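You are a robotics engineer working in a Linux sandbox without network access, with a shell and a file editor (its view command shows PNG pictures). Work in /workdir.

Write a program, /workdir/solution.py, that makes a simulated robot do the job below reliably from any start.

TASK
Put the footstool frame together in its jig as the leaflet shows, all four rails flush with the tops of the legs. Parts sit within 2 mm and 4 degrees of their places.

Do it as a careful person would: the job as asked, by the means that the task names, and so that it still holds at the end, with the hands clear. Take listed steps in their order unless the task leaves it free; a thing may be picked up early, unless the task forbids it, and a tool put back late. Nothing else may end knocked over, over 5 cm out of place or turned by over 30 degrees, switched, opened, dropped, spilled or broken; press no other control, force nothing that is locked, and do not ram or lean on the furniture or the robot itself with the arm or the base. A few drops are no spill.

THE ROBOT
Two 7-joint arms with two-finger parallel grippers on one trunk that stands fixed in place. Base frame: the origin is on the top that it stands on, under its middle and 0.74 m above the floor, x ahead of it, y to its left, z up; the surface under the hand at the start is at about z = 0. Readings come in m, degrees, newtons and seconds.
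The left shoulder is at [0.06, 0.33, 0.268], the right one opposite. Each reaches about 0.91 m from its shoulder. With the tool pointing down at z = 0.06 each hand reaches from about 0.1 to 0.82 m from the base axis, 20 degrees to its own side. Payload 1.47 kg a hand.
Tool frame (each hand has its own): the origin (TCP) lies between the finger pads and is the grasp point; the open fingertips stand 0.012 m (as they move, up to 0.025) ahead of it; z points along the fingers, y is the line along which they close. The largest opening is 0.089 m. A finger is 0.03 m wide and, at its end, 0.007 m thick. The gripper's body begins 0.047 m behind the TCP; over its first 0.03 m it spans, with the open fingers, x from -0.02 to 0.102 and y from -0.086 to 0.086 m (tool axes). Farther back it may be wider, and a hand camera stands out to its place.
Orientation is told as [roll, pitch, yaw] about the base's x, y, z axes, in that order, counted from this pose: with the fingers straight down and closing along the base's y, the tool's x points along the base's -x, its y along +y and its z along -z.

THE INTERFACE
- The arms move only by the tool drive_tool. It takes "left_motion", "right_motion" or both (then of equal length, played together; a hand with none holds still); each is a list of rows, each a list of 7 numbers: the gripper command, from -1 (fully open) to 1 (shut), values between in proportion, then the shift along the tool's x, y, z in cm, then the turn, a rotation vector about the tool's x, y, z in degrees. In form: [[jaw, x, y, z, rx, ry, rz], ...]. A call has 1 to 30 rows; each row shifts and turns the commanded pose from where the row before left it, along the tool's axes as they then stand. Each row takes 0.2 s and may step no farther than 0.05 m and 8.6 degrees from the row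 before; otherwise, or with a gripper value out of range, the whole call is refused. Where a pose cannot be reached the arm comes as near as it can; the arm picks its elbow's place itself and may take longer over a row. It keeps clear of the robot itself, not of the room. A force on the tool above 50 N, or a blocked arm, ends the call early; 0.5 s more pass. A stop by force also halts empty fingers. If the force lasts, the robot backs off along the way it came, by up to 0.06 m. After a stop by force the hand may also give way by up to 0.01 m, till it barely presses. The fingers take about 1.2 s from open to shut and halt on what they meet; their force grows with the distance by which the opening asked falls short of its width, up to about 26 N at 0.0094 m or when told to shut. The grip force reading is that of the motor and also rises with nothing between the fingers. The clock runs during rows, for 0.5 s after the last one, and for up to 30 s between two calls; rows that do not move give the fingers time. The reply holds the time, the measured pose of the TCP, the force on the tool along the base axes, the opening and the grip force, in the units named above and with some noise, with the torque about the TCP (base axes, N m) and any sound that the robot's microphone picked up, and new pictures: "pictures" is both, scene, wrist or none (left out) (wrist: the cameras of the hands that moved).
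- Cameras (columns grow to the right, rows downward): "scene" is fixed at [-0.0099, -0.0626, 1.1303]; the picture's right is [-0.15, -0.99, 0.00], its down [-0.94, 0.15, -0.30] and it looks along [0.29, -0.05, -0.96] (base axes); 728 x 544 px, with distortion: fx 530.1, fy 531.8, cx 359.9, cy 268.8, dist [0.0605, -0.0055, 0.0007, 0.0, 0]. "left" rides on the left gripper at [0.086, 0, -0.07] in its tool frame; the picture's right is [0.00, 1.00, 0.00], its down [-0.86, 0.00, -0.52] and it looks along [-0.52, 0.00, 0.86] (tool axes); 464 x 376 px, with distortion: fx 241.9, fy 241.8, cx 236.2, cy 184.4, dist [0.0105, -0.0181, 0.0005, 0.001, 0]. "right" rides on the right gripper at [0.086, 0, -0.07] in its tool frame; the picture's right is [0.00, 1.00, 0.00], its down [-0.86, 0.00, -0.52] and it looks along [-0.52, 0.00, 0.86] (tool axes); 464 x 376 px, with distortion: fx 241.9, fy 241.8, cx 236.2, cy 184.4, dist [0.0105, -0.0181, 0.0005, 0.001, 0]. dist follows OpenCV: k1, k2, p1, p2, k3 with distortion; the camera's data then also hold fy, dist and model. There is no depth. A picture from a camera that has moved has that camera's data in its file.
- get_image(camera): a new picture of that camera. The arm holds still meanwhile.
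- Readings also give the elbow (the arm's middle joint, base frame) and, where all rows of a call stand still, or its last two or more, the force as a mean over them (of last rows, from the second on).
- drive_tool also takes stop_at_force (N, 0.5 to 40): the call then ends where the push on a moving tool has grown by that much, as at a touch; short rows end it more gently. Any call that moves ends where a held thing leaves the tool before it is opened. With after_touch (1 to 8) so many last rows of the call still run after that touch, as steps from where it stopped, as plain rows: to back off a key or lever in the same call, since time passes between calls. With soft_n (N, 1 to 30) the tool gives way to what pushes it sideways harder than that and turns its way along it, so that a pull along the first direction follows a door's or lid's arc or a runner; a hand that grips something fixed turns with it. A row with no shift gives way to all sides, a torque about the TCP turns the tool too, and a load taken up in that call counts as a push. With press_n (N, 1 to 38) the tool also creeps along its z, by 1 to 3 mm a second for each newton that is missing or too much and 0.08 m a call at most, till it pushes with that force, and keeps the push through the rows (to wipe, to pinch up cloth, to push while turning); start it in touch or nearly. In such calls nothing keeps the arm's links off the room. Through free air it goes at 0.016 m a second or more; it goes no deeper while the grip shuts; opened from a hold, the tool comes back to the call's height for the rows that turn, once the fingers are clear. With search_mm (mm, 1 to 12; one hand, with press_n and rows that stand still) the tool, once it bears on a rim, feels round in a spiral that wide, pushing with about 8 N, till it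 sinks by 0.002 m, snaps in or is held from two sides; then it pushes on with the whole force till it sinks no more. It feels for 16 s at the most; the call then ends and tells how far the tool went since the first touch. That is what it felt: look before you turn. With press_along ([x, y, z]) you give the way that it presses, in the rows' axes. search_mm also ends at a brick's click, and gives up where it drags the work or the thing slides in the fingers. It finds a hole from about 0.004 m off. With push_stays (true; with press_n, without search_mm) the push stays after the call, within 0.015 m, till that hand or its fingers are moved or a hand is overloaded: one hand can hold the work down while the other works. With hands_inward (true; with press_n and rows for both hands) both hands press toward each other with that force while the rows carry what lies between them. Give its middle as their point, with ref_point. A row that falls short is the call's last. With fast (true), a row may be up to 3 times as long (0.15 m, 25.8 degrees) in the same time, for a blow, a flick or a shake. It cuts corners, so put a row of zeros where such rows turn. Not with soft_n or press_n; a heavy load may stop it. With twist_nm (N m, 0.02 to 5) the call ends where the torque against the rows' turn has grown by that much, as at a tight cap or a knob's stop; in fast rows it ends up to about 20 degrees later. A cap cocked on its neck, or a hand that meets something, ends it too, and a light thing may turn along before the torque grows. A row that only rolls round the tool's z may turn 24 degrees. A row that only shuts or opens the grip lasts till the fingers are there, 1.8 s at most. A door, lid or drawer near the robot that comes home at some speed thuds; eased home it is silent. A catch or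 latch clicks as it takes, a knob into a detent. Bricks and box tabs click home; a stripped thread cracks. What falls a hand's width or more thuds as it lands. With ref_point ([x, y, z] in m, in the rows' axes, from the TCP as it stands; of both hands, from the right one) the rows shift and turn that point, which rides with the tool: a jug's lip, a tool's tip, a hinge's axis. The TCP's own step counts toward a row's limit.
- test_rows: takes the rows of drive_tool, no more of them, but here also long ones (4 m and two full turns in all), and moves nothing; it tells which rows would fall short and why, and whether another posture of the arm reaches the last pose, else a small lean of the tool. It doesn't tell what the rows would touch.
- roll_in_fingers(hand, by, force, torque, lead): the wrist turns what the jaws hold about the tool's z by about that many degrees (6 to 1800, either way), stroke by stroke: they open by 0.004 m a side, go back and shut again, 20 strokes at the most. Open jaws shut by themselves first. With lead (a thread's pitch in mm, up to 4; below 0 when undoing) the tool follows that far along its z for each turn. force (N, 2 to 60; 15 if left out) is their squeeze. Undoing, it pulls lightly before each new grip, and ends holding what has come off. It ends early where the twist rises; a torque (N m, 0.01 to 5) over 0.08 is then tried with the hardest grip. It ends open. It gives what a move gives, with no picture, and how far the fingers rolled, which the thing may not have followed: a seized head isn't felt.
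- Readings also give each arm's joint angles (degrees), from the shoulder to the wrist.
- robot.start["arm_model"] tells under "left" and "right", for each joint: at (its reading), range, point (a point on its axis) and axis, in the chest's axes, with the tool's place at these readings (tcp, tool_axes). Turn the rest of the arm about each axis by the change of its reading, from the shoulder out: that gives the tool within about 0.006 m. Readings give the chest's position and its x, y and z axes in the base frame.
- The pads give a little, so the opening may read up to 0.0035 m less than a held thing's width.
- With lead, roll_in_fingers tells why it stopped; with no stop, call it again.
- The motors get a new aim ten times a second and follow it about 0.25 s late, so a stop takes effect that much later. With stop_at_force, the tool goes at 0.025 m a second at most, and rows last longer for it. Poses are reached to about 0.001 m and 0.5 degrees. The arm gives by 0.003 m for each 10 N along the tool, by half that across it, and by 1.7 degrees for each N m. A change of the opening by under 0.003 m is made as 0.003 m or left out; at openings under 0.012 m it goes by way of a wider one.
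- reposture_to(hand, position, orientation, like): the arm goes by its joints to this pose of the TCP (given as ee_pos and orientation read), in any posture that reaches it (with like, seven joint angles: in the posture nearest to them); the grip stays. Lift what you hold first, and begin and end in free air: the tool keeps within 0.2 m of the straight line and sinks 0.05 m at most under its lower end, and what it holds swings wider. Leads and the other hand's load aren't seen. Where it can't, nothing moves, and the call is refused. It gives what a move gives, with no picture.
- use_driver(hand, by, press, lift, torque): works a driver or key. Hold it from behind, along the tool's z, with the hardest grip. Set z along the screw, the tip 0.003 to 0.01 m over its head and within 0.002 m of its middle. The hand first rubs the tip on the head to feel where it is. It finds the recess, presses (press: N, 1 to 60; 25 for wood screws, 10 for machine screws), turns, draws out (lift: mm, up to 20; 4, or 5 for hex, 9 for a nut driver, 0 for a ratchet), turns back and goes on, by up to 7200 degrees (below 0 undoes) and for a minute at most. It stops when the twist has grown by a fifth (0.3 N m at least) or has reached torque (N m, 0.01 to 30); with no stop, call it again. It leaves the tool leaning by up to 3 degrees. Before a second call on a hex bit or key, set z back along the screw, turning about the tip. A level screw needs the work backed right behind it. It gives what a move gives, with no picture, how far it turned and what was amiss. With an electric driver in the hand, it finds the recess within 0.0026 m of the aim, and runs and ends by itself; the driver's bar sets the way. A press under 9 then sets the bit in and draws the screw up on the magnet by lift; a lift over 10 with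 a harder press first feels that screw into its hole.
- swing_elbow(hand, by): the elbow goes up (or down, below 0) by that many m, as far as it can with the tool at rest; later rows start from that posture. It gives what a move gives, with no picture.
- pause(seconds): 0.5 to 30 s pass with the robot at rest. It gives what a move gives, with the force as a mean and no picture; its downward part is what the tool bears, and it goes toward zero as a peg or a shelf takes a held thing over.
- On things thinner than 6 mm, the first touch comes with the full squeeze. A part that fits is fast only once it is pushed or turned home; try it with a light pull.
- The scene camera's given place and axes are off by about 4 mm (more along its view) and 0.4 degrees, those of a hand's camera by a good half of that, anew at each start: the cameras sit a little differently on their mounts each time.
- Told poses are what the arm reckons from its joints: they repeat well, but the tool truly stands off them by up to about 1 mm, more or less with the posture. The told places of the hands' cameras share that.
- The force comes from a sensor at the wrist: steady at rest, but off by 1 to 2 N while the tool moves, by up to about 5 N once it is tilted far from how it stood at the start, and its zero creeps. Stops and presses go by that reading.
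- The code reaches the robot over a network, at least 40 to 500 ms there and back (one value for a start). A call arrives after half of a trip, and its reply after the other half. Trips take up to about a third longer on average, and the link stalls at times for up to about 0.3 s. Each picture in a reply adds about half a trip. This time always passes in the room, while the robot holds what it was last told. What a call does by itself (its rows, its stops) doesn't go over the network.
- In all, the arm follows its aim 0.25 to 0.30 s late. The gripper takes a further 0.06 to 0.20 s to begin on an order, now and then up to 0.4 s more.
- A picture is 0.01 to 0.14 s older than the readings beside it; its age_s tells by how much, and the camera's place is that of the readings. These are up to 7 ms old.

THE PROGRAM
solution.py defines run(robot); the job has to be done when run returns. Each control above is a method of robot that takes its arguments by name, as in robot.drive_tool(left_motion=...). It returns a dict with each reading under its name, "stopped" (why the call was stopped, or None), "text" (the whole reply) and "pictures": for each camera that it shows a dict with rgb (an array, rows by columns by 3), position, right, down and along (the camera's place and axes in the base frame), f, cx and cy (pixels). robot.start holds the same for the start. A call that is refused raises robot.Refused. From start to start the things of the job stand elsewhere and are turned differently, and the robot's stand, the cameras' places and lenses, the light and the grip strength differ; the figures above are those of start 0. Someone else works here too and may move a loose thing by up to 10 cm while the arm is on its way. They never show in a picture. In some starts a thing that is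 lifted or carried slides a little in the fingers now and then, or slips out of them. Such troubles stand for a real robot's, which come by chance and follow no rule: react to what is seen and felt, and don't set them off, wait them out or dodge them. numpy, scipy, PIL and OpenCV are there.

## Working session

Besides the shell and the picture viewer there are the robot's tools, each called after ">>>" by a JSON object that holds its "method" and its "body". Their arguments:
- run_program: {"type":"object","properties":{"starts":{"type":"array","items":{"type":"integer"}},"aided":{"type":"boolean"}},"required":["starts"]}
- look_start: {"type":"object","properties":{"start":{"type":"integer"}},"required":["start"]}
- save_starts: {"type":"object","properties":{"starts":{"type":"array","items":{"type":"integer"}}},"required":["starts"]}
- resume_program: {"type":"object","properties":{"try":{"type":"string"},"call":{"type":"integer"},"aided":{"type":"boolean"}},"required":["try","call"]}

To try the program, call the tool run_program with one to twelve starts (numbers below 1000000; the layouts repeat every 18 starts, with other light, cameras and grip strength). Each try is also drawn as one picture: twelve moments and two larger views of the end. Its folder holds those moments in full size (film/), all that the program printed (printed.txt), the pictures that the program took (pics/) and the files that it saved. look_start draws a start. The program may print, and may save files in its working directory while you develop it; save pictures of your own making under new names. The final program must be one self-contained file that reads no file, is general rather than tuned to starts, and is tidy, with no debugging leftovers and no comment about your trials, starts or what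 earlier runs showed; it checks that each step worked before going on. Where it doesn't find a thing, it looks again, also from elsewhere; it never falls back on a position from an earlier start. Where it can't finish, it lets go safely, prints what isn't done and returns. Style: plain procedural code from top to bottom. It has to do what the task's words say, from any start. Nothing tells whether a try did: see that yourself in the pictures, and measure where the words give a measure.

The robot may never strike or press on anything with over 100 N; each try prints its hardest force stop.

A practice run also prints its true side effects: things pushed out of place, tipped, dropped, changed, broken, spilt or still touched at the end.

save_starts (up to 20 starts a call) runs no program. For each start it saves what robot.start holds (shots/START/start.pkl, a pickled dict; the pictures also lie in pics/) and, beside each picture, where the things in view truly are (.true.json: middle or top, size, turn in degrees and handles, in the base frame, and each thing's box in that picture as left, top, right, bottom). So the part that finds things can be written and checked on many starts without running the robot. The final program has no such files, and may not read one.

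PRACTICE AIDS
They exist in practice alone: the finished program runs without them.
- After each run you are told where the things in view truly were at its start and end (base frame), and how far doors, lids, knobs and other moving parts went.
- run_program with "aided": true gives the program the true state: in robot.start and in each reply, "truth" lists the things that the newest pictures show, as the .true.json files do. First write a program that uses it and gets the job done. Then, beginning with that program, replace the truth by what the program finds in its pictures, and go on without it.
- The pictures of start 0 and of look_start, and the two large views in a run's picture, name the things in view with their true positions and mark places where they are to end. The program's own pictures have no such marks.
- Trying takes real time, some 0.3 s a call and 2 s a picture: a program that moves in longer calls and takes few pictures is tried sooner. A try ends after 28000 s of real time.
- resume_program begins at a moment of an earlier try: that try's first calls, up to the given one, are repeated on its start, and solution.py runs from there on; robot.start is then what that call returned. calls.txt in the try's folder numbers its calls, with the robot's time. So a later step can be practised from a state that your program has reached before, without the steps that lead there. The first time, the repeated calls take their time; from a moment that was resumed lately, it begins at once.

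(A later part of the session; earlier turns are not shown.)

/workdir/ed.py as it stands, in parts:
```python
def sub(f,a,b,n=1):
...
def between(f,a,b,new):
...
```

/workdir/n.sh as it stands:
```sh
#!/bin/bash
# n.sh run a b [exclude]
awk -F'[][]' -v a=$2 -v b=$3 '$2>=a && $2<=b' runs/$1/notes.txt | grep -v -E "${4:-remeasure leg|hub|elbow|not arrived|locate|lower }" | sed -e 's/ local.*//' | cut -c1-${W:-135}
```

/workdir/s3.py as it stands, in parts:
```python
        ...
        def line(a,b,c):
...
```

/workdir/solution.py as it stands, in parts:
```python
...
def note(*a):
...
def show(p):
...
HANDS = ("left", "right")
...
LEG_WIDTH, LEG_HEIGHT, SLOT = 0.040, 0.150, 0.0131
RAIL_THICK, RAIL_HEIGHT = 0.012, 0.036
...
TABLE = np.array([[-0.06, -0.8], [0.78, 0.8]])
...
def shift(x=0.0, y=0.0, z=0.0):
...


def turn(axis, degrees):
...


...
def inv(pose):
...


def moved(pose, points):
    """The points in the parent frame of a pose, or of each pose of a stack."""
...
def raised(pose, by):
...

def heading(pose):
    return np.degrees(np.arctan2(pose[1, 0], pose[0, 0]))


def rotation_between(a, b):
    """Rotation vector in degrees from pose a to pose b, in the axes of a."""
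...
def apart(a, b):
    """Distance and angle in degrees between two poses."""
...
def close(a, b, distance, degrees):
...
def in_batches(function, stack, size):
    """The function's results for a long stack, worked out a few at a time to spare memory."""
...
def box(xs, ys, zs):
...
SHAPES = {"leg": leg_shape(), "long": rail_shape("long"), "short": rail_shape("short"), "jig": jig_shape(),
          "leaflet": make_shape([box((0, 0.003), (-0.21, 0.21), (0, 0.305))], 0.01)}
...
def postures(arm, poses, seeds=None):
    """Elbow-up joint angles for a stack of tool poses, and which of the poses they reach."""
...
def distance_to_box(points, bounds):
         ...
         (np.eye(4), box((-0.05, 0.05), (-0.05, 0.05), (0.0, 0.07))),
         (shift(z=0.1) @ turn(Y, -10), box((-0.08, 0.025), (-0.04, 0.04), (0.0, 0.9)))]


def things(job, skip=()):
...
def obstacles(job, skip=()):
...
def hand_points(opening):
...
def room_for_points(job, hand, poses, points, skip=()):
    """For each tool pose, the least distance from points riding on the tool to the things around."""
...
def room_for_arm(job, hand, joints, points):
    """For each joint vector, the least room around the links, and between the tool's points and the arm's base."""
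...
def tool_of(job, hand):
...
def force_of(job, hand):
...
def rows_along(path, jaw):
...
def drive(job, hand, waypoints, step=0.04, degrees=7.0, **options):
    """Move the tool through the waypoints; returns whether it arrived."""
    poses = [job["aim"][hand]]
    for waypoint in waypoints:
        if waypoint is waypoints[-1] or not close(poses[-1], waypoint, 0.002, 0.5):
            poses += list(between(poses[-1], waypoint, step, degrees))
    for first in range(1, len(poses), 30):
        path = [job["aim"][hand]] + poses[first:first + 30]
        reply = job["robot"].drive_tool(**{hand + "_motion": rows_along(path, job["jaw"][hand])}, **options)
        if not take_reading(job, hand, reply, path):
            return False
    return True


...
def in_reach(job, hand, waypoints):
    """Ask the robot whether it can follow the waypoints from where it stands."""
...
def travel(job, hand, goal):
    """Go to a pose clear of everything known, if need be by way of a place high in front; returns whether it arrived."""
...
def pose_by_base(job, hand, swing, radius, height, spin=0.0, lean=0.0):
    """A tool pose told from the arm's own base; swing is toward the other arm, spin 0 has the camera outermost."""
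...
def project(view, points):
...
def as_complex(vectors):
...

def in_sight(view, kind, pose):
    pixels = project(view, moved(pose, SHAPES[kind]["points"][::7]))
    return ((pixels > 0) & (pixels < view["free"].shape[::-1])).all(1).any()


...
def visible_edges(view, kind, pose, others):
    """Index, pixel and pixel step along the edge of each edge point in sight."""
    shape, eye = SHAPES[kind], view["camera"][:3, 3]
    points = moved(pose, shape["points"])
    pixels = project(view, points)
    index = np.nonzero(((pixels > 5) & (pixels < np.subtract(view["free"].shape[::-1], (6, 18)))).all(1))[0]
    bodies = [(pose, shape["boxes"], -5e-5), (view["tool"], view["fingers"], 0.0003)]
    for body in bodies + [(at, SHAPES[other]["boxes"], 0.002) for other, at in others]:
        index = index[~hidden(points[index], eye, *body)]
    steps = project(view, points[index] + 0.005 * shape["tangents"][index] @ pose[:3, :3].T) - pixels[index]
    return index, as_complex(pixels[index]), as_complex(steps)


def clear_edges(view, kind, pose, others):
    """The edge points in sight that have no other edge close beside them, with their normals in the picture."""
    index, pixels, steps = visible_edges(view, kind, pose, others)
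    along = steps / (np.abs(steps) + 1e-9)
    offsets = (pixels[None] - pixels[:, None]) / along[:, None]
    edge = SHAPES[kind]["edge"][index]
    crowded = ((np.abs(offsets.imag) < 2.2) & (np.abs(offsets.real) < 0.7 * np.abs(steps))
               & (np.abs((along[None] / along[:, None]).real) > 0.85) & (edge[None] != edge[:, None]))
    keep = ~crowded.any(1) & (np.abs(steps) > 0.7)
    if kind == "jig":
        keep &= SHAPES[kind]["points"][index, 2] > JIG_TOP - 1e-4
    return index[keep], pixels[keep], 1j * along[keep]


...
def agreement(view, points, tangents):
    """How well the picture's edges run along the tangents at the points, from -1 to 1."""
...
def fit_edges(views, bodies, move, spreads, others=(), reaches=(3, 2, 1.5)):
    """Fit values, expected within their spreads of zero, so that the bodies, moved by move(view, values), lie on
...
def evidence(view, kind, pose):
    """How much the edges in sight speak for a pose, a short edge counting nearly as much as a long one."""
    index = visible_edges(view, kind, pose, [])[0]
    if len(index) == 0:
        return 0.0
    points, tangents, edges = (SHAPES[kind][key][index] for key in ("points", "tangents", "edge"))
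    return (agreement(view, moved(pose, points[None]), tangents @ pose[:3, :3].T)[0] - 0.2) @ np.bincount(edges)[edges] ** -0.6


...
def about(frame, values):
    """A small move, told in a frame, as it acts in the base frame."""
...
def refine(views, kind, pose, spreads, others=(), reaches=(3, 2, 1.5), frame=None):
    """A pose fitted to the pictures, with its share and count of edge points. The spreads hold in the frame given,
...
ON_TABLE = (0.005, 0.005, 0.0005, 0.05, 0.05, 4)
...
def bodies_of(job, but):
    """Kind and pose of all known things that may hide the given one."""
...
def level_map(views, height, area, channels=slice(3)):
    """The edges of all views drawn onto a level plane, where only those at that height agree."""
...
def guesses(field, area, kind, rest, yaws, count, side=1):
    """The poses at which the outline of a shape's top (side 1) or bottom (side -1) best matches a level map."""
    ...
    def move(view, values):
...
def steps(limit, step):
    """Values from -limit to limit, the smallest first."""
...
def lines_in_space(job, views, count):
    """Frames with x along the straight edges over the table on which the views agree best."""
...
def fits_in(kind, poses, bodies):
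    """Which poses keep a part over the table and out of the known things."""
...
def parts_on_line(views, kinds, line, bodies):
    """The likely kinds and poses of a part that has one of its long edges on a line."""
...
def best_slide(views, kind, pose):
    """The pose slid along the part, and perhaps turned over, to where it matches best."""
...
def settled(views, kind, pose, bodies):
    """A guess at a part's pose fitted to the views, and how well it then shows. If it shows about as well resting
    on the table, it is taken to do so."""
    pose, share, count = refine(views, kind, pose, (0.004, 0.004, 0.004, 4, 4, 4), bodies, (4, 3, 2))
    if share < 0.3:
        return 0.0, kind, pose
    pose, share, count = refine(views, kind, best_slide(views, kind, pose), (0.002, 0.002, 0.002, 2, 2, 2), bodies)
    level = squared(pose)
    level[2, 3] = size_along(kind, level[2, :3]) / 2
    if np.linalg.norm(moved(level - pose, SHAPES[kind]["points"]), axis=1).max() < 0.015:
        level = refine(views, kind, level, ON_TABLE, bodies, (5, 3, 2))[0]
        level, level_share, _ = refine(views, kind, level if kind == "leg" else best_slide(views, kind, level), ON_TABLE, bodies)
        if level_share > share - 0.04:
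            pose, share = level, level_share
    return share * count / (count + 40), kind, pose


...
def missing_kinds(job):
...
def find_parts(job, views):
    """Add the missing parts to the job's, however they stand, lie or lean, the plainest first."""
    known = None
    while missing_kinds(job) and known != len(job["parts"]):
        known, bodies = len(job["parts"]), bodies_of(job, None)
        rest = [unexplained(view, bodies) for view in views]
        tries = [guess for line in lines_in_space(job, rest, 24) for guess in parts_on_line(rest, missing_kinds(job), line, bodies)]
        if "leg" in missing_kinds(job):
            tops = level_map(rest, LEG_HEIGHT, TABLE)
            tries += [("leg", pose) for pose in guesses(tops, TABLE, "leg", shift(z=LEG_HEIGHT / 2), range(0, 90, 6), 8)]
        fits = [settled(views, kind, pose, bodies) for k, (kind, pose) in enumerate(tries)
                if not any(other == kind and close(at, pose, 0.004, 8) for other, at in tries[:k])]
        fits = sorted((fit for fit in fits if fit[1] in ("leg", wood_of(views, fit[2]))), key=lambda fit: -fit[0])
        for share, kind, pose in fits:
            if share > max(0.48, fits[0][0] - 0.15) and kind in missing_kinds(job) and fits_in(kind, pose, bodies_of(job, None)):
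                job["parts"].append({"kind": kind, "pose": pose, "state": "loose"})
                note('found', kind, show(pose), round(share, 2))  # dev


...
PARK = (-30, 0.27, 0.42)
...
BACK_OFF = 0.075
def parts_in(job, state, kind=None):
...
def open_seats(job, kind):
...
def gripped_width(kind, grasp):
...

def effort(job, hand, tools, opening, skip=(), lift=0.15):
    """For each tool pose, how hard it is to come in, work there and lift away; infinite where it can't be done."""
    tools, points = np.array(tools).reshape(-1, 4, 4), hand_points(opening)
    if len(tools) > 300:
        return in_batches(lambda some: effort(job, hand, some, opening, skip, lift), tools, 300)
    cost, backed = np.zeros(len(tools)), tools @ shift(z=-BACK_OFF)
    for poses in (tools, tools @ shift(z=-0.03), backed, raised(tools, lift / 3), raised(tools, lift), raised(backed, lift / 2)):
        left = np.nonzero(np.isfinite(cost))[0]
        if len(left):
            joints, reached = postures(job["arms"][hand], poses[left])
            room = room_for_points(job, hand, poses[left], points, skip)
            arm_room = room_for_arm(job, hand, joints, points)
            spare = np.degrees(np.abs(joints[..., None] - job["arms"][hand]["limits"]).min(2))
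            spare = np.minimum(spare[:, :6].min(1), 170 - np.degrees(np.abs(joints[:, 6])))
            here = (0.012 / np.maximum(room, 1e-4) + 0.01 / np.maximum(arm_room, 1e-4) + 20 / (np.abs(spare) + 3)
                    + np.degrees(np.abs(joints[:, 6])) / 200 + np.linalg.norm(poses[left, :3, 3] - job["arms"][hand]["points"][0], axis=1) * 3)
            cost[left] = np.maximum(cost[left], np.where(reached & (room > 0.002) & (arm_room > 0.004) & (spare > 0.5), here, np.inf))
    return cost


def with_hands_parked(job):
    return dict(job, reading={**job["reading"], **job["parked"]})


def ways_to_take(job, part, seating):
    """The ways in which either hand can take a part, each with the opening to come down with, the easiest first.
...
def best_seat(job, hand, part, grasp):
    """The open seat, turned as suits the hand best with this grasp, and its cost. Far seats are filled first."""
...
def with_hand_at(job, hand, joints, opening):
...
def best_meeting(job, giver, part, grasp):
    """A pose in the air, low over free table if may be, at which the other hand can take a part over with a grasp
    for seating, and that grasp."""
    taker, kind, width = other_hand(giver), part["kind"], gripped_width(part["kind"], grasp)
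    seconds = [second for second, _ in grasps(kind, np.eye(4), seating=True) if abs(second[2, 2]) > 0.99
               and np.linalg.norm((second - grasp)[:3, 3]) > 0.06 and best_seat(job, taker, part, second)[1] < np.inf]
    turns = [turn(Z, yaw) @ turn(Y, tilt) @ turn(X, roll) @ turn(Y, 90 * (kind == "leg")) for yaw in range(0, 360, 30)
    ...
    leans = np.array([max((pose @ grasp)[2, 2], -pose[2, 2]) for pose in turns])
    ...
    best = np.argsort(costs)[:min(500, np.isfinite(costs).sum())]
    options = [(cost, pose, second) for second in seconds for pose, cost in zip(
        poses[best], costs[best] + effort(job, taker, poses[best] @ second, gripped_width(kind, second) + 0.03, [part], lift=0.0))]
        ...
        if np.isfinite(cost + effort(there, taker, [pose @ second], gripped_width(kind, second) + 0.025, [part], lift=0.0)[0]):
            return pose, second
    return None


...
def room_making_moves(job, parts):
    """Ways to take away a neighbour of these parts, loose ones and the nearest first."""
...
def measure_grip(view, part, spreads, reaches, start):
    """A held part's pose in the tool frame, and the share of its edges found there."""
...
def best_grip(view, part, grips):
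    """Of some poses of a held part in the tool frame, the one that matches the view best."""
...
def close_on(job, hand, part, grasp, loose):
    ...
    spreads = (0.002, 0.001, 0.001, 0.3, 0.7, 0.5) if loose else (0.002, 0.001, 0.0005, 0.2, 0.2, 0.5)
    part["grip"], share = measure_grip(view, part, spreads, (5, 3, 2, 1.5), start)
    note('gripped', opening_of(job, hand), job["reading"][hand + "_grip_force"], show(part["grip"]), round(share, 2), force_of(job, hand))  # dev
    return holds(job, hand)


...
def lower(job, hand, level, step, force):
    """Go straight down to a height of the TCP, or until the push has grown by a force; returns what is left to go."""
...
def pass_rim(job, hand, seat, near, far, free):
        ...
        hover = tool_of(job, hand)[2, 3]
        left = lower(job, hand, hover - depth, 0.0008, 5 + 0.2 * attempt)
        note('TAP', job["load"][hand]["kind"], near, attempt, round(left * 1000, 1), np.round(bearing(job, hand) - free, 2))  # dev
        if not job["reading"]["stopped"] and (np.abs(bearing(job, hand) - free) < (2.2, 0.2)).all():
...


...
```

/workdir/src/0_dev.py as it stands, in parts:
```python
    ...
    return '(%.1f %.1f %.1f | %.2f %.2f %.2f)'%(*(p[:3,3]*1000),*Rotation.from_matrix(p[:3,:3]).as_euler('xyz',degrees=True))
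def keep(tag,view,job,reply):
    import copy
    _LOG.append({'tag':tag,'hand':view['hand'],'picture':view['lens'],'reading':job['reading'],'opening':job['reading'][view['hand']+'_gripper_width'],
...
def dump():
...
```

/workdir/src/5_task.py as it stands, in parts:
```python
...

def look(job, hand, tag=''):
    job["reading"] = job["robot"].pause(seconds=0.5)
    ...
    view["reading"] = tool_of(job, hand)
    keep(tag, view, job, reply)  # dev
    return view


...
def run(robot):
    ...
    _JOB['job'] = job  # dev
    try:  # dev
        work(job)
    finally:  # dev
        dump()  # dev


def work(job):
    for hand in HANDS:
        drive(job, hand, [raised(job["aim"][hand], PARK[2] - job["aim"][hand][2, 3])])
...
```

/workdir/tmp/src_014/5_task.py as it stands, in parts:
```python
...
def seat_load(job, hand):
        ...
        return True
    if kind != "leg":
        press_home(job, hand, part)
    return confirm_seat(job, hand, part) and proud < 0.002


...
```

```bash
cd /workdir && W=150 ./n.sh 022_start238 640 2200 "remeasure|hub|elbow|locate|lower |proud|home\?|found" | head -120; cat runs/022_start238/printed.txt | tail; grep -n -i -E "left the tool|leaves|slip|thud" runs/022_start238/calls.txt | head -20
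```

```text
[647] MOVE right short (327.3 -400.5 18.0 | 0.04 0.00 -175.35) (-28.0 0.0 12.9 | 180.00 0.00 180.00) 9.2 0.032 []
[656] recheck short (0.5 -0.5 -0.0 | 0.00 -0.01 0.10) 0.99 94
[662] recheck short (0.3 0.3 0.0 | 0.00 -0.01 -0.00) 0.82 88
[665] gripped 0.0121 27.5 (-27.1 0.5 13.4 | 179.94 -0.07 -179.97) 0.76 [ 0.2  0.1 -0.5]
[670] not arrived right [0.1803 0.2142] stopped in row 11 (right hand): the held thing left the tool; the commanded pose is now the measured one
[670] FAILED
[670] DROPPED right short (343.3 -264.4 81.8 | 179.90 0.20 0.20)
[675] reposture right [ -6.4 -37.6 -13.5 116.4  -8.3 100.5  11.1]
[759] MOVE right short (312.3 -259.7 6.3 | -90.00 -0.01 1.03) (58.0 -21.3 -0.0 | -90.00 0.00 0.00) 4.9 0.055999999999999994 ['meeting']
[781] recheck short (-1.3 0.3 -0.5 | 0.00 -0.06 -0.00) 0.97 137
[788] recheck short (-0.5 0.2 -0.0 | 0.00 0.07 0.00) 0.83 109
[790] gripped 0.036 28.4 (-58.8 0.2 21.5 | 89.90 -0.14 0.17) 0.9 [-0.5  0.1 -0.4]
[795] not arrived right [ 0.1169 49.7593] stopped in row 6 (right hand): the held thing left the tool; the commanded pose is now the measured one
[795] FAILED
[795] DROPPED right short (415.7 -312.6 58.8 | -177.10 0.60 2.90)
[840] reposture left [ -7.3 -37.8 -13.2 116.7  -8.  100.4  10.7]
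[883] MOVE right short (330.7 -284.6 6.5 | 90.00 0.01 -179.65) (-58.0 21.3 -0.0 | -90.00 0.00 180.00) 4.6 0.055999999999999994 ['meeting']
[907] recheck short (1.4 -0.2 -0.5 | -0.01 0.08 0.02) 0.95 139
[913] recheck short (0.5 -0.3 -0.3 | -0.00 -0.10 0.01) 0.86 109
[916] gripped 0.036 28.5 (-58.9 0.2 21.9 | -89.95 0.08 -179.86) 0.87 [0.2 0.2 0.2]
[924] grip (-0.1 0.2 -0.4 | -0.01 -0.16 -0.04) 0.87
[938] meet (-1.7 0.2 0.2 | -0.03 0.30 0.09) 0.8280584266945211 103
[943] meet (-0.2 -0.2 0.3 | 0.02 -0.04 -0.15) 0.8076705165970897 116
[946] meet (-0.1 -0.1 -0.1 | 0.04 -0.08 -0.01) 0.904005659242457 82
[951] gripped 0.0121 27.5 (-27.9 0.2 12.2 | -179.94 0.13 0.06) 0.8 [-0.1 -0.8  0.2]
[963] not arrived left [  0.1631 117.735 ] stopped in row 8 (left hand): the held thing left the tool; the commanded pose is now the measured one
[963] FAILED
[963] DROPPED left short (386.2 -314.2 205.1 | -145.60 0.10 -114.30)
[1012] reposture left [ -5.7 -38.3 -13.9 117.   -8.6 100.4  12. ]
[1054] reposture right [ -5.2 -38.2 -14.2 116.9  -8.9 100.3  11.7]
[1055] MOVE right short (449.0 -356.9 5.9 | -90.00 0.01 -152.02) (-58.0 -21.3 0.0 | 90.00 0.00 180.00) 4.6 0.055999999999999994 ['meeting']
[1076] recheck short (1.8 0.2 0.3 | 0.00 -0.00 0.01) 0.9 135
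[1082] recheck short (0.5 0.3 0.4 | 0.00 0.12 -0.01) 0.87 106
[1085] gripped 0.036 27.9 (-58.1 0.4 21.3 | 89.98 0.28 -179.91) 0.84 [-0.3 -0.1  0.2]
[1092] not arrived right [5.67000e-02 8.60332e+01] stopped in row 17 (right hand): the held thing left the tool; the commanded pose is now the measure
[1092] FAILED
[1092] DROPPED right short (419.6 -396.1 63.0 | 158.90 0.40 -69.30)
[1098] reposture right [-11.2 -37.4 -10.7 116.9  -6.6 100.    9.4]
[1183] MOVE right short (396.3 -341.9 6.0 | -90.00 -0.01 126.23) (-58.0 -21.3 0.0 | 90.00 0.00 180.00) 4.7 0.055999999999999994 ['meeting']
[1204] recheck short (1.0 0.1 1.3 | -0.00 -0.04 -0.02) 0.98 134
[1211] recheck short (0.4 0.2 -0.0 | -0.00 0.11 -0.01) 0.91 106
[1214] gripped 0.036 27.7 (-58.9 0.4 21.8 | 90.02 0.04 -179.88) 0.92 [0.1 0.3 0. ]
[1222] not arrived right [0.0007 0.4421] stopped in row 26 (right hand): the held thing left the tool; the commanded pose is now the measured one
[1222] FAILED
[1222] DROPPED right short (340.5 -366.1 165.4 | 135.40 0.20 -179.70)
[1229] reposture right [-14.4 -37.3  -8.8 117.1  -5.7  99.7   7.5]
[1271] reposture left [ -5.8 -38.3 -13.9 117.   -8.7 100.3  11.4]
[1315] MOVE right short (398.5 -265.2 6.3 | -90.01 -0.01 176.33) (-58.0 -21.3 0.0 | 90.00 0.00 180.00) 4.6 0.055999999999999994 ['meeting']
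[1340] recheck short (1.4 0.3 0.6 | 0.00 0.24 0.03) 0.92 135
[1346] recheck short (0.6 0.2 0.1 | -0.00 0.14 -0.00) 0.91 106
[1349] gripped 0.036 27.7 (-58.6 0.2 21.6 | 89.90 -0.08 -179.69) 0.88 [-0.1  0.1  1.1]
[1353] not arrived right [1.353000e-01 1.534038e+02] stopped in row 5 (right hand): the held thing left the tool; the commanded pose is now the measur
[1353] FAILED
[1353] DROPPED right short (467.6 -324.3 59.3 | 174.90 0.20 -24.40)
[1358] reposture right [-16.8 -36.6  -7.9 116.8  -4.6  99.8   6.1]
[1443] MOVE right short (405.7 -283.8 6.3 | 90.01 0.00 -15.01) (58.0 21.3 0.0 | 90.00 0.00 0.00) 4.5 0.055999999999999994 ['meeting']
[1469] recheck short (-1.1 -0.3 1.0 | -0.00 -0.11 0.03) 0.95 132
[1476] recheck short (-0.7 -0.2 -0.2 | 0.00 -0.17 0.00) 0.88 106
[1479] gripped 0.036 27.3 (-58.0 0.5 21.4 | -90.19 -0.04 -0.11) 0.87 [0.5 0.6 0.4]
[1483] not arrived right [1.19000e-01 1.43144e+02] stopped in row 5 (right hand): the held thing left the tool; the commanded pose is now the measured
[1483] FAILED
[1483] DROPPED right short (447.5 -337.2 60.0 | 174.40 0.40 -36.60)
[1526] reposture left [ -6.9 -37.9 -13.2 117.   -8.2 100.1  11.1]
[1568] reposture right [ -8.2 -37.7 -12.5 116.8  -7.8 100.3  10.5]
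[1570] MOVE left short (405.8 -284.3 6.0 | 90.01 0.00 -14.98) (-58.0 21.3 0.0 | 90.00 0.00 0.00) 5.3 0.055999999999999994 ['meeting']
[1597] recheck short (-1.5 -0.0 0.9 | -0.00 -0.05 -0.01) 0.98 81
[1604] recheck short (-0.2 -0.0 0.2 | 0.00 0.08 -0.01) 0.97 73
[1606] gripped 0.036 27.4 (57.6 0.3 21.5 | -89.97 -0.10 0.02) 1.0 [ 0.  -0.4  0. ]
[1613] not arrived left [0.0004 0.1408] stopped in row 14 (left hand): the held thing left the tool; the commanded pose is now the measured one
[1613] FAILED
[1613] DROPPED left short (342.1 -334.3 135.0 | 135.10 -0.10 0.10)
[1668] reposture left [-168.3   42.   157.2  116.5  -15.3  102.7   21. ]
[1715] MOVE right short (379.5 -366.4 5.8 | 90.00 0.00 -16.67) (87.0 21.3 0.0 | 90.00 0.00 0.00) 5.1 0.055999999999999994 ['meeting']
[1735] recheck short (-1.7 -0.2 0.7 | 0.00 -0.16 0.01) 0.94 136
[1741] recheck short (-0.1 -0.1 0.0 | 0.00 -0.08 -0.00) 0.87 84
[1744] gripped 0.036 28.0 (-88.1 -0.1 20.9 | -90.02 -0.23 0.34) 0.83 [0.2 0.4 0. ]
[1754] grip (0.2 -0.1 0.1 | 0.01 -0.99 -0.03) 0.92
[1757] out of reach left left hand would fall short: row 5 (row 5: the arm would meet the other arm; short by 0.073 m and 16.0 degrees; no clear postu
[1762] out of reach left left hand would fall short: row 5 (row 5: the arm would meet the other arm; short by 0.043 m and 9.0 degrees; no clear postur
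[1762] FAILED
[1769] grip (-0.2 -0.1 0.3 | 0.00 -0.36 0.03) 0.94
[1780] grip (-0.1 0.3 -0.3 | -0.01 0.37 -0.03) 0.92
[1787] not arrived right [0.0032 0.3252] stopped in row 8 (right hand): the force on the tool changed by as much as was asked; the commanded pose now 
[1794] recheck short (1.4 -0.3 -0.7 | 0.00 -0.07 0.02) 0.94 136
[1881] reposture right [ -9.4 -37.6 -11.8 117.   -7.5 100.    9.9]
[1883] MOVE right short (433.0 -398.1 6.0 | 90.00 0.00 0.01) (87.0 21.3 0.0 | 90.00 0.00 0.00) 5.1 0.055999999999999994 ['meeting']
[1902] recheck short (-1.7 -0.2 1.0 | -0.00 -0.04 0.03) 0.95 136
[1908] recheck short (-0.6 -0.2 0.2 | 0.00 -0.08 -0.02) 0.94 84
[1911] gripped 0.036 28.2 (-87.5 0.1 21.8 | -89.79 0.03 0.28) 0.88 [-0.2  0.6  0.2]
[1921] grip (-0.1 -0.1 0.1 | 0.01 -1.11 -0.02) 0.93
[1924] out of reach left left hand would fall short: row 5 (row 5: the arm would meet the other arm; short by 0.073 m and 16.0 degrees; no clear postu
[1927] out of reach left left hand would fall short: row 5 (row 5: the arm would meet the other arm; short by 0.04 m and 9.0 degrees; no clear posture
[1927] FAILED
[1935] grip (-0.0 -0.1 0.1 | 0.01 -0.09 0.02) 0.95
[1945] grip (-0.1 0.2 -0.2 | -0.01 0.31 -0.05) 0.84
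[1952] not arrived right [0.0032 0.3905] stopped in row 10 (right hand): the force on the tool changed by as much as was asked; the commanded pose now
[1958] recheck short (0.8 -0.2 -0.0 | 0.00 0.02 0.01) 0.92 136
[2002] reposture left [ -7.8 -37.9 -12.8 117.   -7.7 100.   10.5]
[2047] reposture right [-11.  -37.3 -10.8 116.8  -6.8 100.    8.9]
[2049] MOVE right short (432.8 -399.1 5.9 | -90.00 0.00 -179.91) (58.0 -21.3 0.0 | 90.00 0.00 180.00) 8.7 0.055999999999999994 ['meeting']
[2065] recheck short (2.0 0.1 0.8 | 0.00 0.14 -0.00) 0.98 81
[2071] recheck short (0.4 0.1 0.2 | -0.00 -0.12 -0.01) 0.99 70
[2074] gripped 0.036 27.9 (57.5 0.3 21.7 | 90.22 0.28 179.80) 0.99 [ 0.1  0.2 -0.2]
[2086] grip (-0.1 -0.1 -0.1 | 0.00 0.15 0.07) 0.9
[2101] meet (-0.2 -0.2 -0.7 | 0.02 0.36 0.08) 0.8664234314247469 94
[2105] meet (-1.5 0.2 0.9 | -0.01 -0.15 0.07) 0.8916259377482885 112
[2108] meet (-0.1 -0.1 -0.5 | -0.11 -0.01 0.02) 0.8154547841963538 82
[2112] gripped 0.0121 27.3 (-28.7 0.2 12.2 | 179.97 0.23 -179.99) 0.73 [ 0.1 -0.7  0.1]
[2134] grip (-0.0 -0.0 0.7 | -0.00 0.57 -0.01) 0.87
[2137] grip (-0.0 0.0 0.5 | -0.00 0.40 -0.00) 0.79
[2137] line up (-1.1 -0.0 66.4 | -0.00 0.01 -0.09) target (0.4 -105.1 144.0 | 0.01 -0.02 -179.86)
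[2141] grip (0.2 -0.0 0.1 | -0.01 -0.06 -0.01) 0.8
[2141] line up (-0.3 -0.2 42.7 | -0.00 0.03 -0.00) target (0.2 -105.2 144.0 | 0.01 -0.02 -179.92)
[2144]    there (-0.4 -0.0 0.0 | -0.00 0.03 -0.00)
[2147] TAP short 0.036 0 1.1 [-0.1  -0.04]
[2148] grip (0.0 -0.0 0.1 | -0.01 -0.02 -0.00) 0.86
[2148] line up (-0.4 0.3 30.7 | 0.00 0.03 0.10) target (0.3 -105.1 144.0 | 0.01 -0.02 179.98)
[2151]    there (0.0 0.3 0.2 | 0.01 0.12 0.10)
[2154] TAP short 0.018 0 0.7 [0. 0.]
[2155] grip (-0.1 -0.0 -0.0 | -0.00 -0.22 0.00) 0.86
The frame is together in its jig.
{'MOVE': 18, 'FAILED': 10, 'DROPPED': 8, 'PRESS': 0, 'TAP': 17, 'CAP': 0} 2724
```

```bash
cd /workdir && cp -r src src_bak_022 && cat ed.py && python - <<'E'
from ed import *
import re
sub(T,"def look(job, hand, tag=''):","def look(job, hand):")
sub(T,"keep(tag, view, job, reply)  # dev","keep(view, job, reply)  # dev")
s=open(T).read()
s=re.sub(r"look\(job, (hand|taker), '\w+'\)",r"look(job, \1)",s)
open(T,'w').write(s)
sub(T,"""    try:  # dev
        work(job)
    finally:  # dev
        dump()  # dev


def work(job):
""","")
s=open('src/0_dev.py').read()
s=s.replace("def keep(tag,view,job,reply):\n    import copy","def keep(view,job,reply):\n    import copy,sys\n    tag=sys._getframe(2).f_code.co_name")
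open('src/0_dev.py','w').write(s)
open('src/6_dev.py','w').write("\n\n_run=run\ndef run(robot):\n    try: _run(robot)\n    finally: dump()\n")
E
cat > build.sh <<'E'
#!/bin/bash
cd /workdir; cat src/0_dev.py src/1_base.py src/2_arm.py src/3_vision.py src/4_plan.py src/5_task.py src/6_dev.py > solution.py; python -c "import ast;ast.parse(open('solution.py').read())"
E
cat > final.sh <<'E'
#!/bin/bash
cd /workdir; cat src/1_base.py src/2_arm.py src/3_vision.py src/4_plan.py src/5_task.py | grep -v '# dev$' > solution.py; python check.py solution.py
E
chmod +x final.sh
cat > check.py <<'E'
import ast,sys,builtins,symtable
src=open(sys.argv[1]).read();tree=ast.parse(src)
top=symtable.symtable(src,'s','exec')
defined={s.get_name() for s in top.get_symbols() if s.is_assigned() or s.is_imported() or s.is_namespace()}
loads={n.id for n in ast.walk(tree) if isinstance(n,ast.Name) and isinstance(n.ctx,ast.Load)}
print('unused globals',sorted(defined-loads-{'run'}))
def walk(t):
    for s in t.get_symbols():
        if s.is_global() and s.is_referenced() and s.get_name() not in defined and not hasattr(builtins,s.get_name()): print('UNDEFINED',s.get_name(),t.get_name())
    for c in t.get_children(): walk(c)
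walk(top)
for f in ast.walk(tree):
    if isinstance(f,ast.FunctionDef):
        st={n.id for n in ast.walk(f) if isinstance(n,ast.Name) and isinstance(n.ctx,ast.Store)}|{a.arg for a in f.args.args}
        ld={n.id for n in ast.walk(f) if isinstance(n,ast.Name) and isinstance(n.ctx,ast.Load)}
        if st-ld-{'_'}: print('unused in',f.name,st-ld-{'_'})
        sh=st&defined
        if sh: print('shadows in',f.name,sh)
L=src.split('\n');print(len(L),'lines; over 120:',sum(len(l)>120 for l in L))
E
./final.sh; awk 'length>120{print NR": "$0}' solution.py
```

```text
def sub(f,a,b,n=1):
    s=open(f).read(); assert s.count(a)>=1,(f,a); 
    if n==1: assert s.count(a)==1,(f,a,s.count(a))
    open(f,'w').write(s.replace(a,b))
def between(f,a,b,new):
    s=open(f).read(); i=s.index(a); j=s.index(b,i) if b else len(s)
    open(f,'w').write(s[:i]+new+s[j:])
B,A,V,P,T=['src/%s.py'%n for n in('1_base','2_arm','3_vision','4_plan','5_task')]
unused globals ['heading']
shadows in visible_edges {'steps'}
shadows in clear_edges {'steps'}
shadows in effort {'lift'}
unused in close_on {'share'}
unused in pass_over {'count'}
unused in pass_rim {'left'}
1864 lines; over 120: 41
306:     feet = [(shift(*arm["points"][0, :2]), box((-0.1, 0.06), (-0.06, 0.06), (0, 0.012))) for arm in job["arms"].values()]
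428:         ways[k::4, :, :3, :3] = (Rotation.from_rotvec(done * yaw * Z) * Rotation.from_rotvec(done * tilt) * turns[0]).as_matrix()
466:         if not all(close(line[np.abs(line - pose).sum((1, 2)).argmin()], pose, 0.003, 2) for pose in poses[first + 1:last]):
589:     return rooms[best] > max(0.002, rooms[0]) and drive(job, hand, [shift(*asides[best]) @ start], step=0.005, stop_at_force=6)
593:     """Go to a pose clear of everything known, if need be by way of a place high in front; returns whether it arrived."""
735:     points, tangents, outwards, edges = (SHAPES[kind][key][::stride] for key in ("points", "tangents", "outwards", "edge"))
740:             scores += (facing * agreement(view, moved(poses, points), tangents @ np.swapaxes(poses[:, :3, :3], 1, 2))) @ weights
792:     return (agreement(view, moved(pose, points[None]), tangents @ pose[:3, :3].T)[0] - 0.2) @ np.bincount(edges)[edges] ** -0.6
814:     values, share, count = fit_edges(views, [(kind, pose)], lambda _, change: about(frame, change), spreads, others, reaches)
835:     """Correct a view's pose so that the jig and what sits in it, but for one part, appear where they are known to be."""
836:     fixed = [("jig", job["jig"])] + [(part["kind"], part["pose"]) for part in parts_in(job, "seated") if part is not but]
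851:     return bodies + [(part["kind"], part["pose"]) for part in job["parts"] if part is not but and part["state"] != "lost"]
951:         lines = cv2.createLineSegmentDetector().detect(np.uint8(np.clip(128 + gain * (tones - np.median(tones)), 0, 255)))[0]
1048:         level, level_share, _ = refine(views, kind, level if kind == "leg" else best_slide(views, kind, level), ON_TABLE, bodies)
1074:         tries = [guess for line in lines_in_space(job, rest, 24) for guess in parts_on_line(rest, missing_kinds(job), line, bodies)]
1077:             tries += [("leg", pose) for pose in guesses(tops, TABLE, "leg", shift(z=LEG_HEIGHT / 2), range(0, 90, 6), 8)]
1082:             if share > max(0.48, fits[0][0] - 0.15) and kind in missing_kinds(job) and fits_in(kind, pose, bodies_of(job, None)):
1171:     for poses in (tools, tools @ shift(z=-0.03), backed, raised(tools, lift / 3), raised(tools, lift), raised(backed, lift / 2)):
1180:                     + np.degrees(np.abs(joints[:, 6])) / 200 + np.linalg.norm(poses[left, :3, 3] - job["arms"][hand]["points"][0], axis=1) * 3)
1181:             cost[left] = np.maximum(cost[left], np.where(reached & (room > 0.002) & (arm_room > 0.004) & (spare > 0.5), here, np.inf))
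1201:                 found[hand, k] = {"cost": cost, "hand": hand, "part": part, "grasp": ways[k][0], "opening": width + spare}
1216:     costs = effort(job, hand, [place @ grasp for place in places], gripped_width(kind, grasp) + 0.015, [part], lift=0.08)
1229:             move["cost"] += best_seat(job, move["hand"], part, move["grasp"])[1] + 6 * apart(part["pose"], job["jig"])[0]
1235:     """Free spots of the table on which a hand can put a part down, turned as told, with this grasp; the easiest first."""
1242:     room = np.min([distance_to_box(moved(inv(pose), cloud), bounds).min(1) for pose, bounds in obstacles(job, [part])], axis=0)
1244:     costs = np.where((room > 0.035) & on_table, 0.1 / np.maximum(room, 0.01) + 4 * np.linalg.norm(spots[:, :2, 3] - part["pose"][:2, 3], axis=1), np.inf)
1257:             if ways_to_take(dict(job, parts=[there if one is part else one for one in job["parts"]]), there, seating=True):
1277:     return dict(job, reading={**job["reading"], hand + "_joint angles": np.degrees(joints), hand + "_gripper_width": opening})
1298:         poses[best], costs[best] + effort(job, taker, poses[best] @ second, gripped_width(kind, second) + 0.03, [part], lift=0.0))]
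1301:         if np.isfinite(cost + effort(there, taker, [pose @ second], gripped_width(kind, second) + 0.025, [part], lift=0.0)[0]):
1337:         yield from room_making_moves(job, [part for part in wanted if wanted is not strays or not ways_to_take(job, part, False)])
1432:         if any(apart(seat, part["pose"])[0] < 0.003 for seat in open_seats(job, part["kind"])) and part["pose"][2, 2] > 0.99:
1475:     pose, share, count = refine([view], part["kind"], view["tool"] @ start, spreads, reaches=reaches, frame=view["tool"])
1490:     for start in [before] + [best_grip(view, part, slides @ turn(Y, pitch) @ before) for pitch in {*steps(10, 2), *steps(24, 4)}]:
1536:     if not travel(job, hand, part["pose"] @ grasp @ shift(z=-BACK_OFF)) or not in_reach(job, hand, [part["pose"] @ grasp]):
1539:     near = [other for other in parts_in(job, "loose") if other is not part and apart(other["pose"], part["pose"])[0] < 0.2]
1629:         pose, share, count = refine([view], part["kind"], part["pose"], (0.002, 0.002, 0.002, 1, 1, 1), reaches=(6, 4, 2, 1.5))
1677:     slots = [moved(part["pose"], [[0, 0, LEG_HEIGHT / 2 - RAIL_HEIGHT / 2]])[0] for part in parts_in(job, "seated", "leg")]
1682:         slot, notch = (min(points, key=lambda point: np.linalg.norm(point - end), default=end) for points in (slots, crossings))
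1713:         goal = part["correction"] @ target @ shift(aside.real, aside.imag, (near + far) / 2) @ turn(Y, tilt) @ inv(part["grip"])
1849:     job["parked"] = {hand + "_joint angles": np.degrees(postures(job["arms"][hand], [pose_by_base(job, hand, *PARK)])[0][0])
```

```bash
cd /workdir && python - <<'E'
from ed import *
sub(B,'''def heading(pose):
    return np.degrees(np.arctan2(pose[1, 0], pose[0, 0]))


''','')
# arm
sub(A,'''    feet = [(shift(*arm["points"][0, :2]), box((-0.1, 0.06), (-0.06, 0.06), (0, 0.012))) for arm in job["arms"].values()]
''','''    feet = [(shift(*arm["points"][0, :2]), ARM_FOOT) for arm in job["arms"].values()]
''')
sub(A,'''box((-0.08, 0.025), (-0.04, 0.04), (0.0, 0.9)))]
''','''box((-0.08, 0.025), (-0.04, 0.04), (0.0, 0.9)))]
ARM_FOOT = box((-0.1, 0.06), (-0.06, 0.06), (0, 0.012))
''')
sub(A,'''        ways[k::4, :, :3, :3] = (Rotation.from_rotvec(done * yaw * Z) * Rotation.from_rotvec(done * tilt) * turns[0]).as_matrix()
''','''        turned = Rotation.from_rotvec(done * yaw * Z) * Rotation.from_rotvec(done * tilt) * turns[0]
        ways[k::4, :, :3, :3] = turned.as_matrix()
''')
sub(A,'''        if not all(close(line[np.abs(line - pose).sum((1, 2)).argmin()], pose, 0.003, 2) for pose in poses[first + 1:last]):
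''','''        if not all(close(line[np.abs(line - pose).sum((1, 2)).argmin()], pose, 0.003, 2)
                   for pose in poses[first + 1:last]):
''')
sub(A,'''    return rooms[best] > max(0.002, rooms[0]) and drive(job, hand, [shift(*asides[best]) @ start], step=0.005, stop_at_force=6)
''','''    if rooms[best] <= max(0.002, rooms[0]):
        return False
    return drive(job, hand, [shift(*asides[best]) @ start], step=0.005, stop_at_force=6)
''')
sub(A,'''"""Go to a pose clear of everything known, if need be by way of a place high in front; returns whether it arrived."""''',
 '''"""Go to a pose clear of everything known, if need be by way of a high place; returns whether it arrived."""''')
sub(A,'''        reply = job["robot"].drive_tool(**{hand + "_motion": rows_along(path, job["jaw"][hand])}, **options)
''','''        try:
            reply = job["robot"].drive_tool(**{hand + "_motion": rows_along(path, job["jaw"][hand])}, **options)
        except job["robot"].Refused:
            return False
''')
# vision
sub(V,'''    points, tangents, outwards, edges = (SHAPES[kind][key][::stride] for key in ("points", "tangents", "outwards", "edge"))
''','''    points, tangents, edges = edge_points(kind, slice(None, None, stride))
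    outwards = SHAPES[kind]["outwards"][::stride]
''')
sub(V,'''            scores += (facing * agreement(view, moved(poses, points), tangents @ np.swapaxes(poses[:, :3, :3], 1, 2))) @ weights
''','''            along = tangents @ np.swapaxes(poses[:, :3, :3], 1, 2)
            scores += (facing * agreement(view, moved(poses, points), along)) @ weights
''')
sub(V,'''    points, tangents, edges = (SHAPES[kind][key][index] for key in ("points", "tangents", "edge"))
    return (agreement(view, moved(pose, points[None]), tangents @ pose[:3, :3].T)[0] - 0.2) @ np.bincount(edges)[edges] ** -0.6
''','''    points, tangents, edges = edge_points(kind, index)
    scores = agreement(view, moved(pose, points[None]), tangents @ pose[:3, :3].T)[0]
    return (scores - 0.2) @ np.bincount(edges)[edges] ** -0.6
''')
sub(V,'''(SHAPES[kind][key][index] for key in ("points", "tangents", "edge"))
            points = moved''','''edge_points(kind, index)
            points = moved''')
sub(V,'''def in_sight(view''','''def edge_points(kind, index):
    """Some edge points of a shape, their tangents, and the numbers of the edges that they lie on."""
    return [SHAPES[kind][key][index] for key in ("points", "tangents", "edge")]


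def in_sight(view''')
sub(V,'''    values, share, count = fit_edges(views, [(kind, pose)], lambda _, change: about(frame, change), spreads, others, reaches)
''','''    values, share, count = fit_edges(views, [(kind, pose)], lambda _, change: about(frame, change),
                                     spreads, others, reaches)
''')
sub(V,'''"""Correct a view's pose so that the jig and what sits in it, but for one part, appear where they are known to be."""
    fixed = [("jig", job["jig"])] + [(part["kind"], part["pose"]) for part in parts_in(job, "seated") if part is not but]
''','''"""Correct a view's pose so that the jig and what sits in it, but for one part, appear at their known places."""
    fixed = [("jig", job["jig"])]
    fixed += [(part["kind"], part["pose"]) for part in parts_in(job, "seated") if part is not but]
''')
sub(V,'''    return bodies + [(part["kind"], part["pose"]) for part in job["parts"] if part is not but and part["state"] != "lost"]
''','''    return bodies + [(part["kind"], part["pose"]) for part in job["parts"]
                     if part is not but and part["state"] != "lost"]
''')
sub(V,'''        lines = cv2.createLineSegmentDetector().detect(np.uint8(np.clip(128 + gain * (tones - np.median(tones)), 0, 255)))[0]
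''','''        grey = np.uint8(np.clip(128 + gain * (tones - np.median(tones)), 0, 255))
        lines = cv2.createLineSegmentDetector().detect(grey)[0]
''')
sub(V,'''        level, level_share, _ = refine(views, kind, level if kind == "leg" else best_slide(views, kind, level), ON_TABLE, bodies)
''','''        if kind != "leg":
            level = best_slide(views, kind, level)
        level, level_share, _ = refine(views, kind, level, ON_TABLE, bodies)
''')
sub(V,"    pose, share, count = refine(views, kind, pose, (0.004, 0.004, 0.004, 4, 4, 4)","    pose, share, _ = refine(views, kind, pose, (0.004, 0.004, 0.004, 4, 4, 4)")
sub(V,'''        tries = [guess for line in lines_in_space(job, rest, 24) for guess in parts_on_line(rest, missing_kinds(job), line, bodies)]
''','''        tries = [guess for line in lines_in_space(job, rest, 24)
                 for guess in parts_on_line(rest, missing_kinds(job), line, bodies)]
''')
sub(V,'''            tops = level_map(rest, LEG_HEIGHT, TABLE)
            tries += [("leg", pose) for pose in guesses(tops, TABLE, "leg", shift(z=LEG_HEIGHT / 2), range(0, 90, 6), 8)]
''','''            tops, standing = level_map(rest, LEG_HEIGHT, TABLE), shift(z=LEG_HEIGHT / 2)
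            tries += [("leg", pose) for pose in guesses(tops, TABLE, "leg", standing, range(0, 90, 6), 8)]
''')
sub(V,'''            if share > max(0.48, fits[0][0] - 0.15) and kind in missing_kinds(job) and fits_in(kind, pose, bodies_of(job, None)):
''','''            plain = share > max(0.48, fits[0][0] - 0.15)
            if plain and kind in missing_kinds(job) and fits_in(kind, pose, bodies_of(job, None)):
''')
sub(V,'''    steps = project(view, points[index] + 0.005 * shape["tangents"][index] @ pose[:3, :3].T) - pixels[index]
    return index, as_complex(pixels[index]), as_complex(steps)''','''    strides = project(view, points[index] + 0.005 * shape["tangents"][index] @ pose[:3, :3].T) - pixels[index]
    return index, as_complex(pixels[index]), as_complex(strides)''')
sub(V,'''    index, pixels, steps = visible_edges(view, kind, pose, others)
    along = steps / (np.abs(steps) + 1e-9)''','''    index, pixels, strides = visible_edges(view, kind, pose, others)
    along = strides / (np.abs(strides) + 1e-9)''')
sub(V,"0.7 * np.abs(steps))","0.7 * np.abs(strides))")
sub(V,"(np.abs(steps) > 0.7)","(np.abs(strides) > 0.7)")
# plan
between(P,"def effort(job","def with_hands_parked",'''def strain(job, hand, poses, points, skip):
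    """For each tool pose, a cost for little room, joints near their limits and a long reach."""
    arm = job["arms"][hand]
    joints, reached = postures(arm, poses)
    room, arm_room = room_for_points(job, hand, poses, points, skip), room_for_arm(job, hand, joints, points)
    roll = np.degrees(np.abs(joints[:, 6]))
    spare = np.degrees(np.abs(joints[..., None] - arm["limits"]).min(2))
    spare = np.minimum(spare[:, :6].min(1), 170 - roll)
    cost = (0.012 / np.maximum(room, 1e-4) + 0.01 / np.maximum(arm_room, 1e-4) + 20 / (np.abs(spare) + 3)
            + roll / 200 + 3 * np.linalg.norm(poses[:, :3, 3] - arm["points"][0], axis=1))
    return np.where(reached & (room > 0.002) & (arm_room > 0.004) & (spare > 0.5), cost, np.inf)


def effort(job, hand, tools, opening, skip=(), rise=0.15):
    """For each tool pose, how hard it is to come in, work there and lift away; infinite where it can't be done."""
    tools, points = np.array(tools).reshape(-1, 4, 4), hand_points(opening)
    if len(tools) > 300:
        return in_batches(lambda some: effort(job, hand, some, opening, skip, rise), tools, 300)
    cost, backed = np.zeros(len(tools)), tools @ shift(z=-BACK_OFF)
    for poses in (tools, tools @ shift(z=-0.03), backed,
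                  raised(tools, rise / 3), raised(tools, rise), raised(backed, rise / 2)):
        left = np.isfinite(cost)
        if left.any():
            cost[left] = np.maximum(cost[left], strain(job, hand, poses[left], points, skip))
    return cost


''')
sub(P,'''                found[hand, k] = {"cost": cost, "hand": hand, "part": part, "grasp": ways[k][0], "opening": width + spare}
''','''                found[hand, k] = dict(cost=cost, hand=hand, part=part, grasp=ways[k][0], opening=width + spare)
''')
sub(P,'''    costs = effort(job, hand, [place @ grasp for place in places], gripped_width(kind, grasp) + 0.015, [part], lift=0.08)
''','''    costs = effort(job, hand, np.array(places) @ grasp, gripped_width(kind, grasp) + 0.015, [part], rise=0.08)
''')
sub(P,'''            move["cost"] += best_seat(job, move["hand"], part, move["grasp"])[1] + 6 * apart(part["pose"], job["jig"])[0]
''','''            move["cost"] += best_seat(job, move["hand"], part, move["grasp"])[1]
            move["cost"] += 6 * apart(part["pose"], job["jig"])[0]
''')
sub(P,'''"""Free spots of the table on which a hand can put a part down, turned as told, with this grasp; the easiest first."""''',
'''"""Free spots on which a hand can put a part down, turned as told, with this grasp; the easiest first."""''')
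sub(P,'''    room = np.min([distance_to_box(moved(inv(pose), cloud), bounds).min(1) for pose, bounds in obstacles(job, [part])], axis=0)
''','''    room = np.min([distance_to_box(moved(inv(pose), cloud), bounds).min(1)
                   for pose, bounds in obstacles(job, [part])], axis=0)
''')
sub(P,'''    costs = np.where((room > 0.035) & on_table, 0.1 / np.maximum(room, 0.01) + 4 * np.linalg.norm(spots[:, :2, 3] - part["pose"][:2, 3], axis=1), np.inf)
''','''    way = np.linalg.norm(spots[:, :2, 3] - part["pose"][:2, 3], axis=1)
    costs = np.where((room > 0.035) & on_table, 0.1 / np.maximum(room, 0.01) + 4 * way, np.inf)
''')
sub(P,'''            if ways_to_take(dict(job, parts=[there if one is part else one for one in job["parts"]]), there, seating=True):
''','''            afterward = dict(job, parts=[there if one is part else one for one in job["parts"]])
            if ways_to_take(afterward, there, seating=True):
''')
sub(P,'''    return dict(job, reading={**job["reading"], hand + "_joint angles": np.degrees(joints), hand + "_gripper_width": opening})
''','''    reading = {hand + "_joint angles": np.degrees(joints), hand + "_gripper_width": opening}
    return dict(job, reading={**job["reading"], **reading})
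''')
between(P,'''    options = [(cost, pose, second) for second in seconds''','''            return pose, second''','''    options = []
    for second in seconds:
        taking = effort(job, taker, poses[best] @ second, gripped_width(kind, second) + 0.03, [part], rise=0.0)
        options += [(cost, pose, second) for pose, cost in zip(poses[best], costs[best] + taking)]
    for cost, pose, second in sorted(options, key=lambda option: option[0])[:30]:
        there = with_hand_at(job, giver, postures(job["arms"][giver], [pose @ grasp])[0][0], width + 0.02)
        taking = effort(there, taker, [pose @ second], gripped_width(kind, second) + 0.025, [part], rise=0.0)[0]
        if np.isfinite(cost + taking):
''')
sub(P,"[part], lift=0.0)","[part], rise=0.0)")
sub(P,'''        yield from room_making_moves(job, [part for part in wanted if wanted is not strays or not ways_to_take(job, part, False)])
''','''        hemmed_in = [part for part in wanted if wanted is not strays or not ways_to_take(job, part, seating=False)]
        yield from room_making_moves(job, hemmed_in)
''')
# task
sub(T,'''        if any(apart(seat, part["pose"])[0] < 0.003 for seat in open_seats(job, part["kind"])) and part["pose"][2, 2] > 0.99:
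''','''        upright = part["pose"][2, 2] > 0.99
        if upright and any(apart(seat, part["pose"])[0] < 0.003 for seat in open_seats(job, part["kind"])):
''')
sub(T,'''    pose, share, count = refine([view], part["kind"], view["tool"] @ start, spreads, reaches=reaches, frame=view["tool"])
    return inv(view["tool"]) @ pose, share * (count > 15)''','''    tool = view["tool"]
    pose, share, count = refine([view], part["kind"], tool @ start, spreads, reaches=reaches, frame=tool)
    return inv(tool) @ pose, share * (count > 15)''')
sub(T,'''    for start in [before] + [best_grip(view, part, slides @ turn(Y, pitch) @ before) for pitch in {*steps(10, 2), *steps(24, 4)}]:
''','''    pitches = {*steps(10, 2), *steps(24, 4)}
    for start in [before] + [best_grip(view, part, slides @ turn(Y, pitch) @ before) for pitch in pitches]:
''')
sub(T,'''    if not travel(job, hand, part["pose"] @ grasp @ shift(z=-BACK_OFF)) or not in_reach(job, hand, [part["pose"] @ grasp]):
''','''    goal = part["pose"] @ grasp
    if not travel(job, hand, goal @ shift(z=-BACK_OFF)) or not in_reach(job, hand, [goal]):
''')
sub(T,'''    near = [other for other in parts_in(job, "loose") if other is not part and apart(other["pose"], part["pose"])[0] < 0.2]
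''','''    near = [other for other in parts_in(job, "loose")
            if other is not part and apart(other["pose"], part["pose"])[0] < 0.2]
''')
sub(T,'''        pose, share, count = refine([view], part["kind"], part["pose"], (0.002, 0.002, 0.002, 1, 1, 1), reaches=(6, 4, 2, 1.5))
        note('meet', show(inv(part["pose"]) @ pose), share, count)  # dev''','''        pose, share, _ = refine([view], part["kind"], part["pose"], (0.002, 0.002, 0.002, 1, 1, 1), (), (6, 4, 2, 1.5))
        note('meet', show(inv(part["pose"]) @ pose), share)  # dev''')
sub(T,'''    slots = [moved(part["pose"], [[0, 0, LEG_HEIGHT / 2 - RAIL_HEIGHT / 2]])[0] for part in parts_in(job, "seated", "leg")]
''','''    slots = [(part["pose"] @ shift(z=(LEG_HEIGHT - RAIL_HEIGHT) / 2))[:3, 3] for part in parts_in(job, "seated", "leg")]
''')
sub(T,'''        slot, notch = (min(points, key=lambda point: np.linalg.norm(point - end), default=end) for points in (slots, crossings))
''','''        slot, notch = (min(points, key=lambda point: np.linalg.norm(point - end), default=end)
                       for points in (slots, crossings))
''')
sub(T,'''        goal = part["correction"] @ target @ shift(aside.real, aside.imag, (near + far) / 2) @ turn(Y, tilt) @ inv(part["grip"])
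''','''        over = target @ shift(aside.real, aside.imag, (near + far) / 2) @ turn(Y, tilt)
        goal = part["correction"] @ over @ inv(part["grip"])
''')
sub(T,'''    job["parked"] = {hand + "_joint angles": np.degrees(postures(job["arms"][hand], [pose_by_base(job, hand, *PARK)])[0][0])
                     for hand in HANDS}
''','''    job["parked"] = {hand + "_joint angles": np.degrees(postures(arm, [pose_by_base(job, hand, *PARK)])[0][0])
                     for hand, arm in job["arms"].items()}
''')
sub(T,'''    part["grip"], share = measure_grip(view, part, spreads, (5, 3, 2, 1.5), start)
''','''    part["grip"] = measure_grip(view, part, spreads, (5, 3, 2, 1.5), start)[0]
''')
sub(T,'''show(part["grip"]), round(share, 2), force_of(job, hand))  # dev''','''show(part["grip"]), force_of(job, hand))  # dev''')
sub(T,'''        left = lower(job, hand, hover - depth, 0.0008, 5 + 0.2 * attempt)
''','''        lower(job, hand, hover - depth, 0.0008, 5 + 0.2 * attempt)
''')
sub(T,"round(left * 1000, 1)","round((tool_of(job, hand)[2, 3] - hover + depth) * 1000, 1)")
E
./final.sh; awk 'length>120{print NR": "$0}' solution.py; grep -n -E "#[^-]*$" solution.py | grep -v "# ---" ; grep -n -E "note\(|show\(|_time|_JOB|pickle|open\(" solution.py
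```

```text
unused globals []
1907 lines; over 120: 0
```

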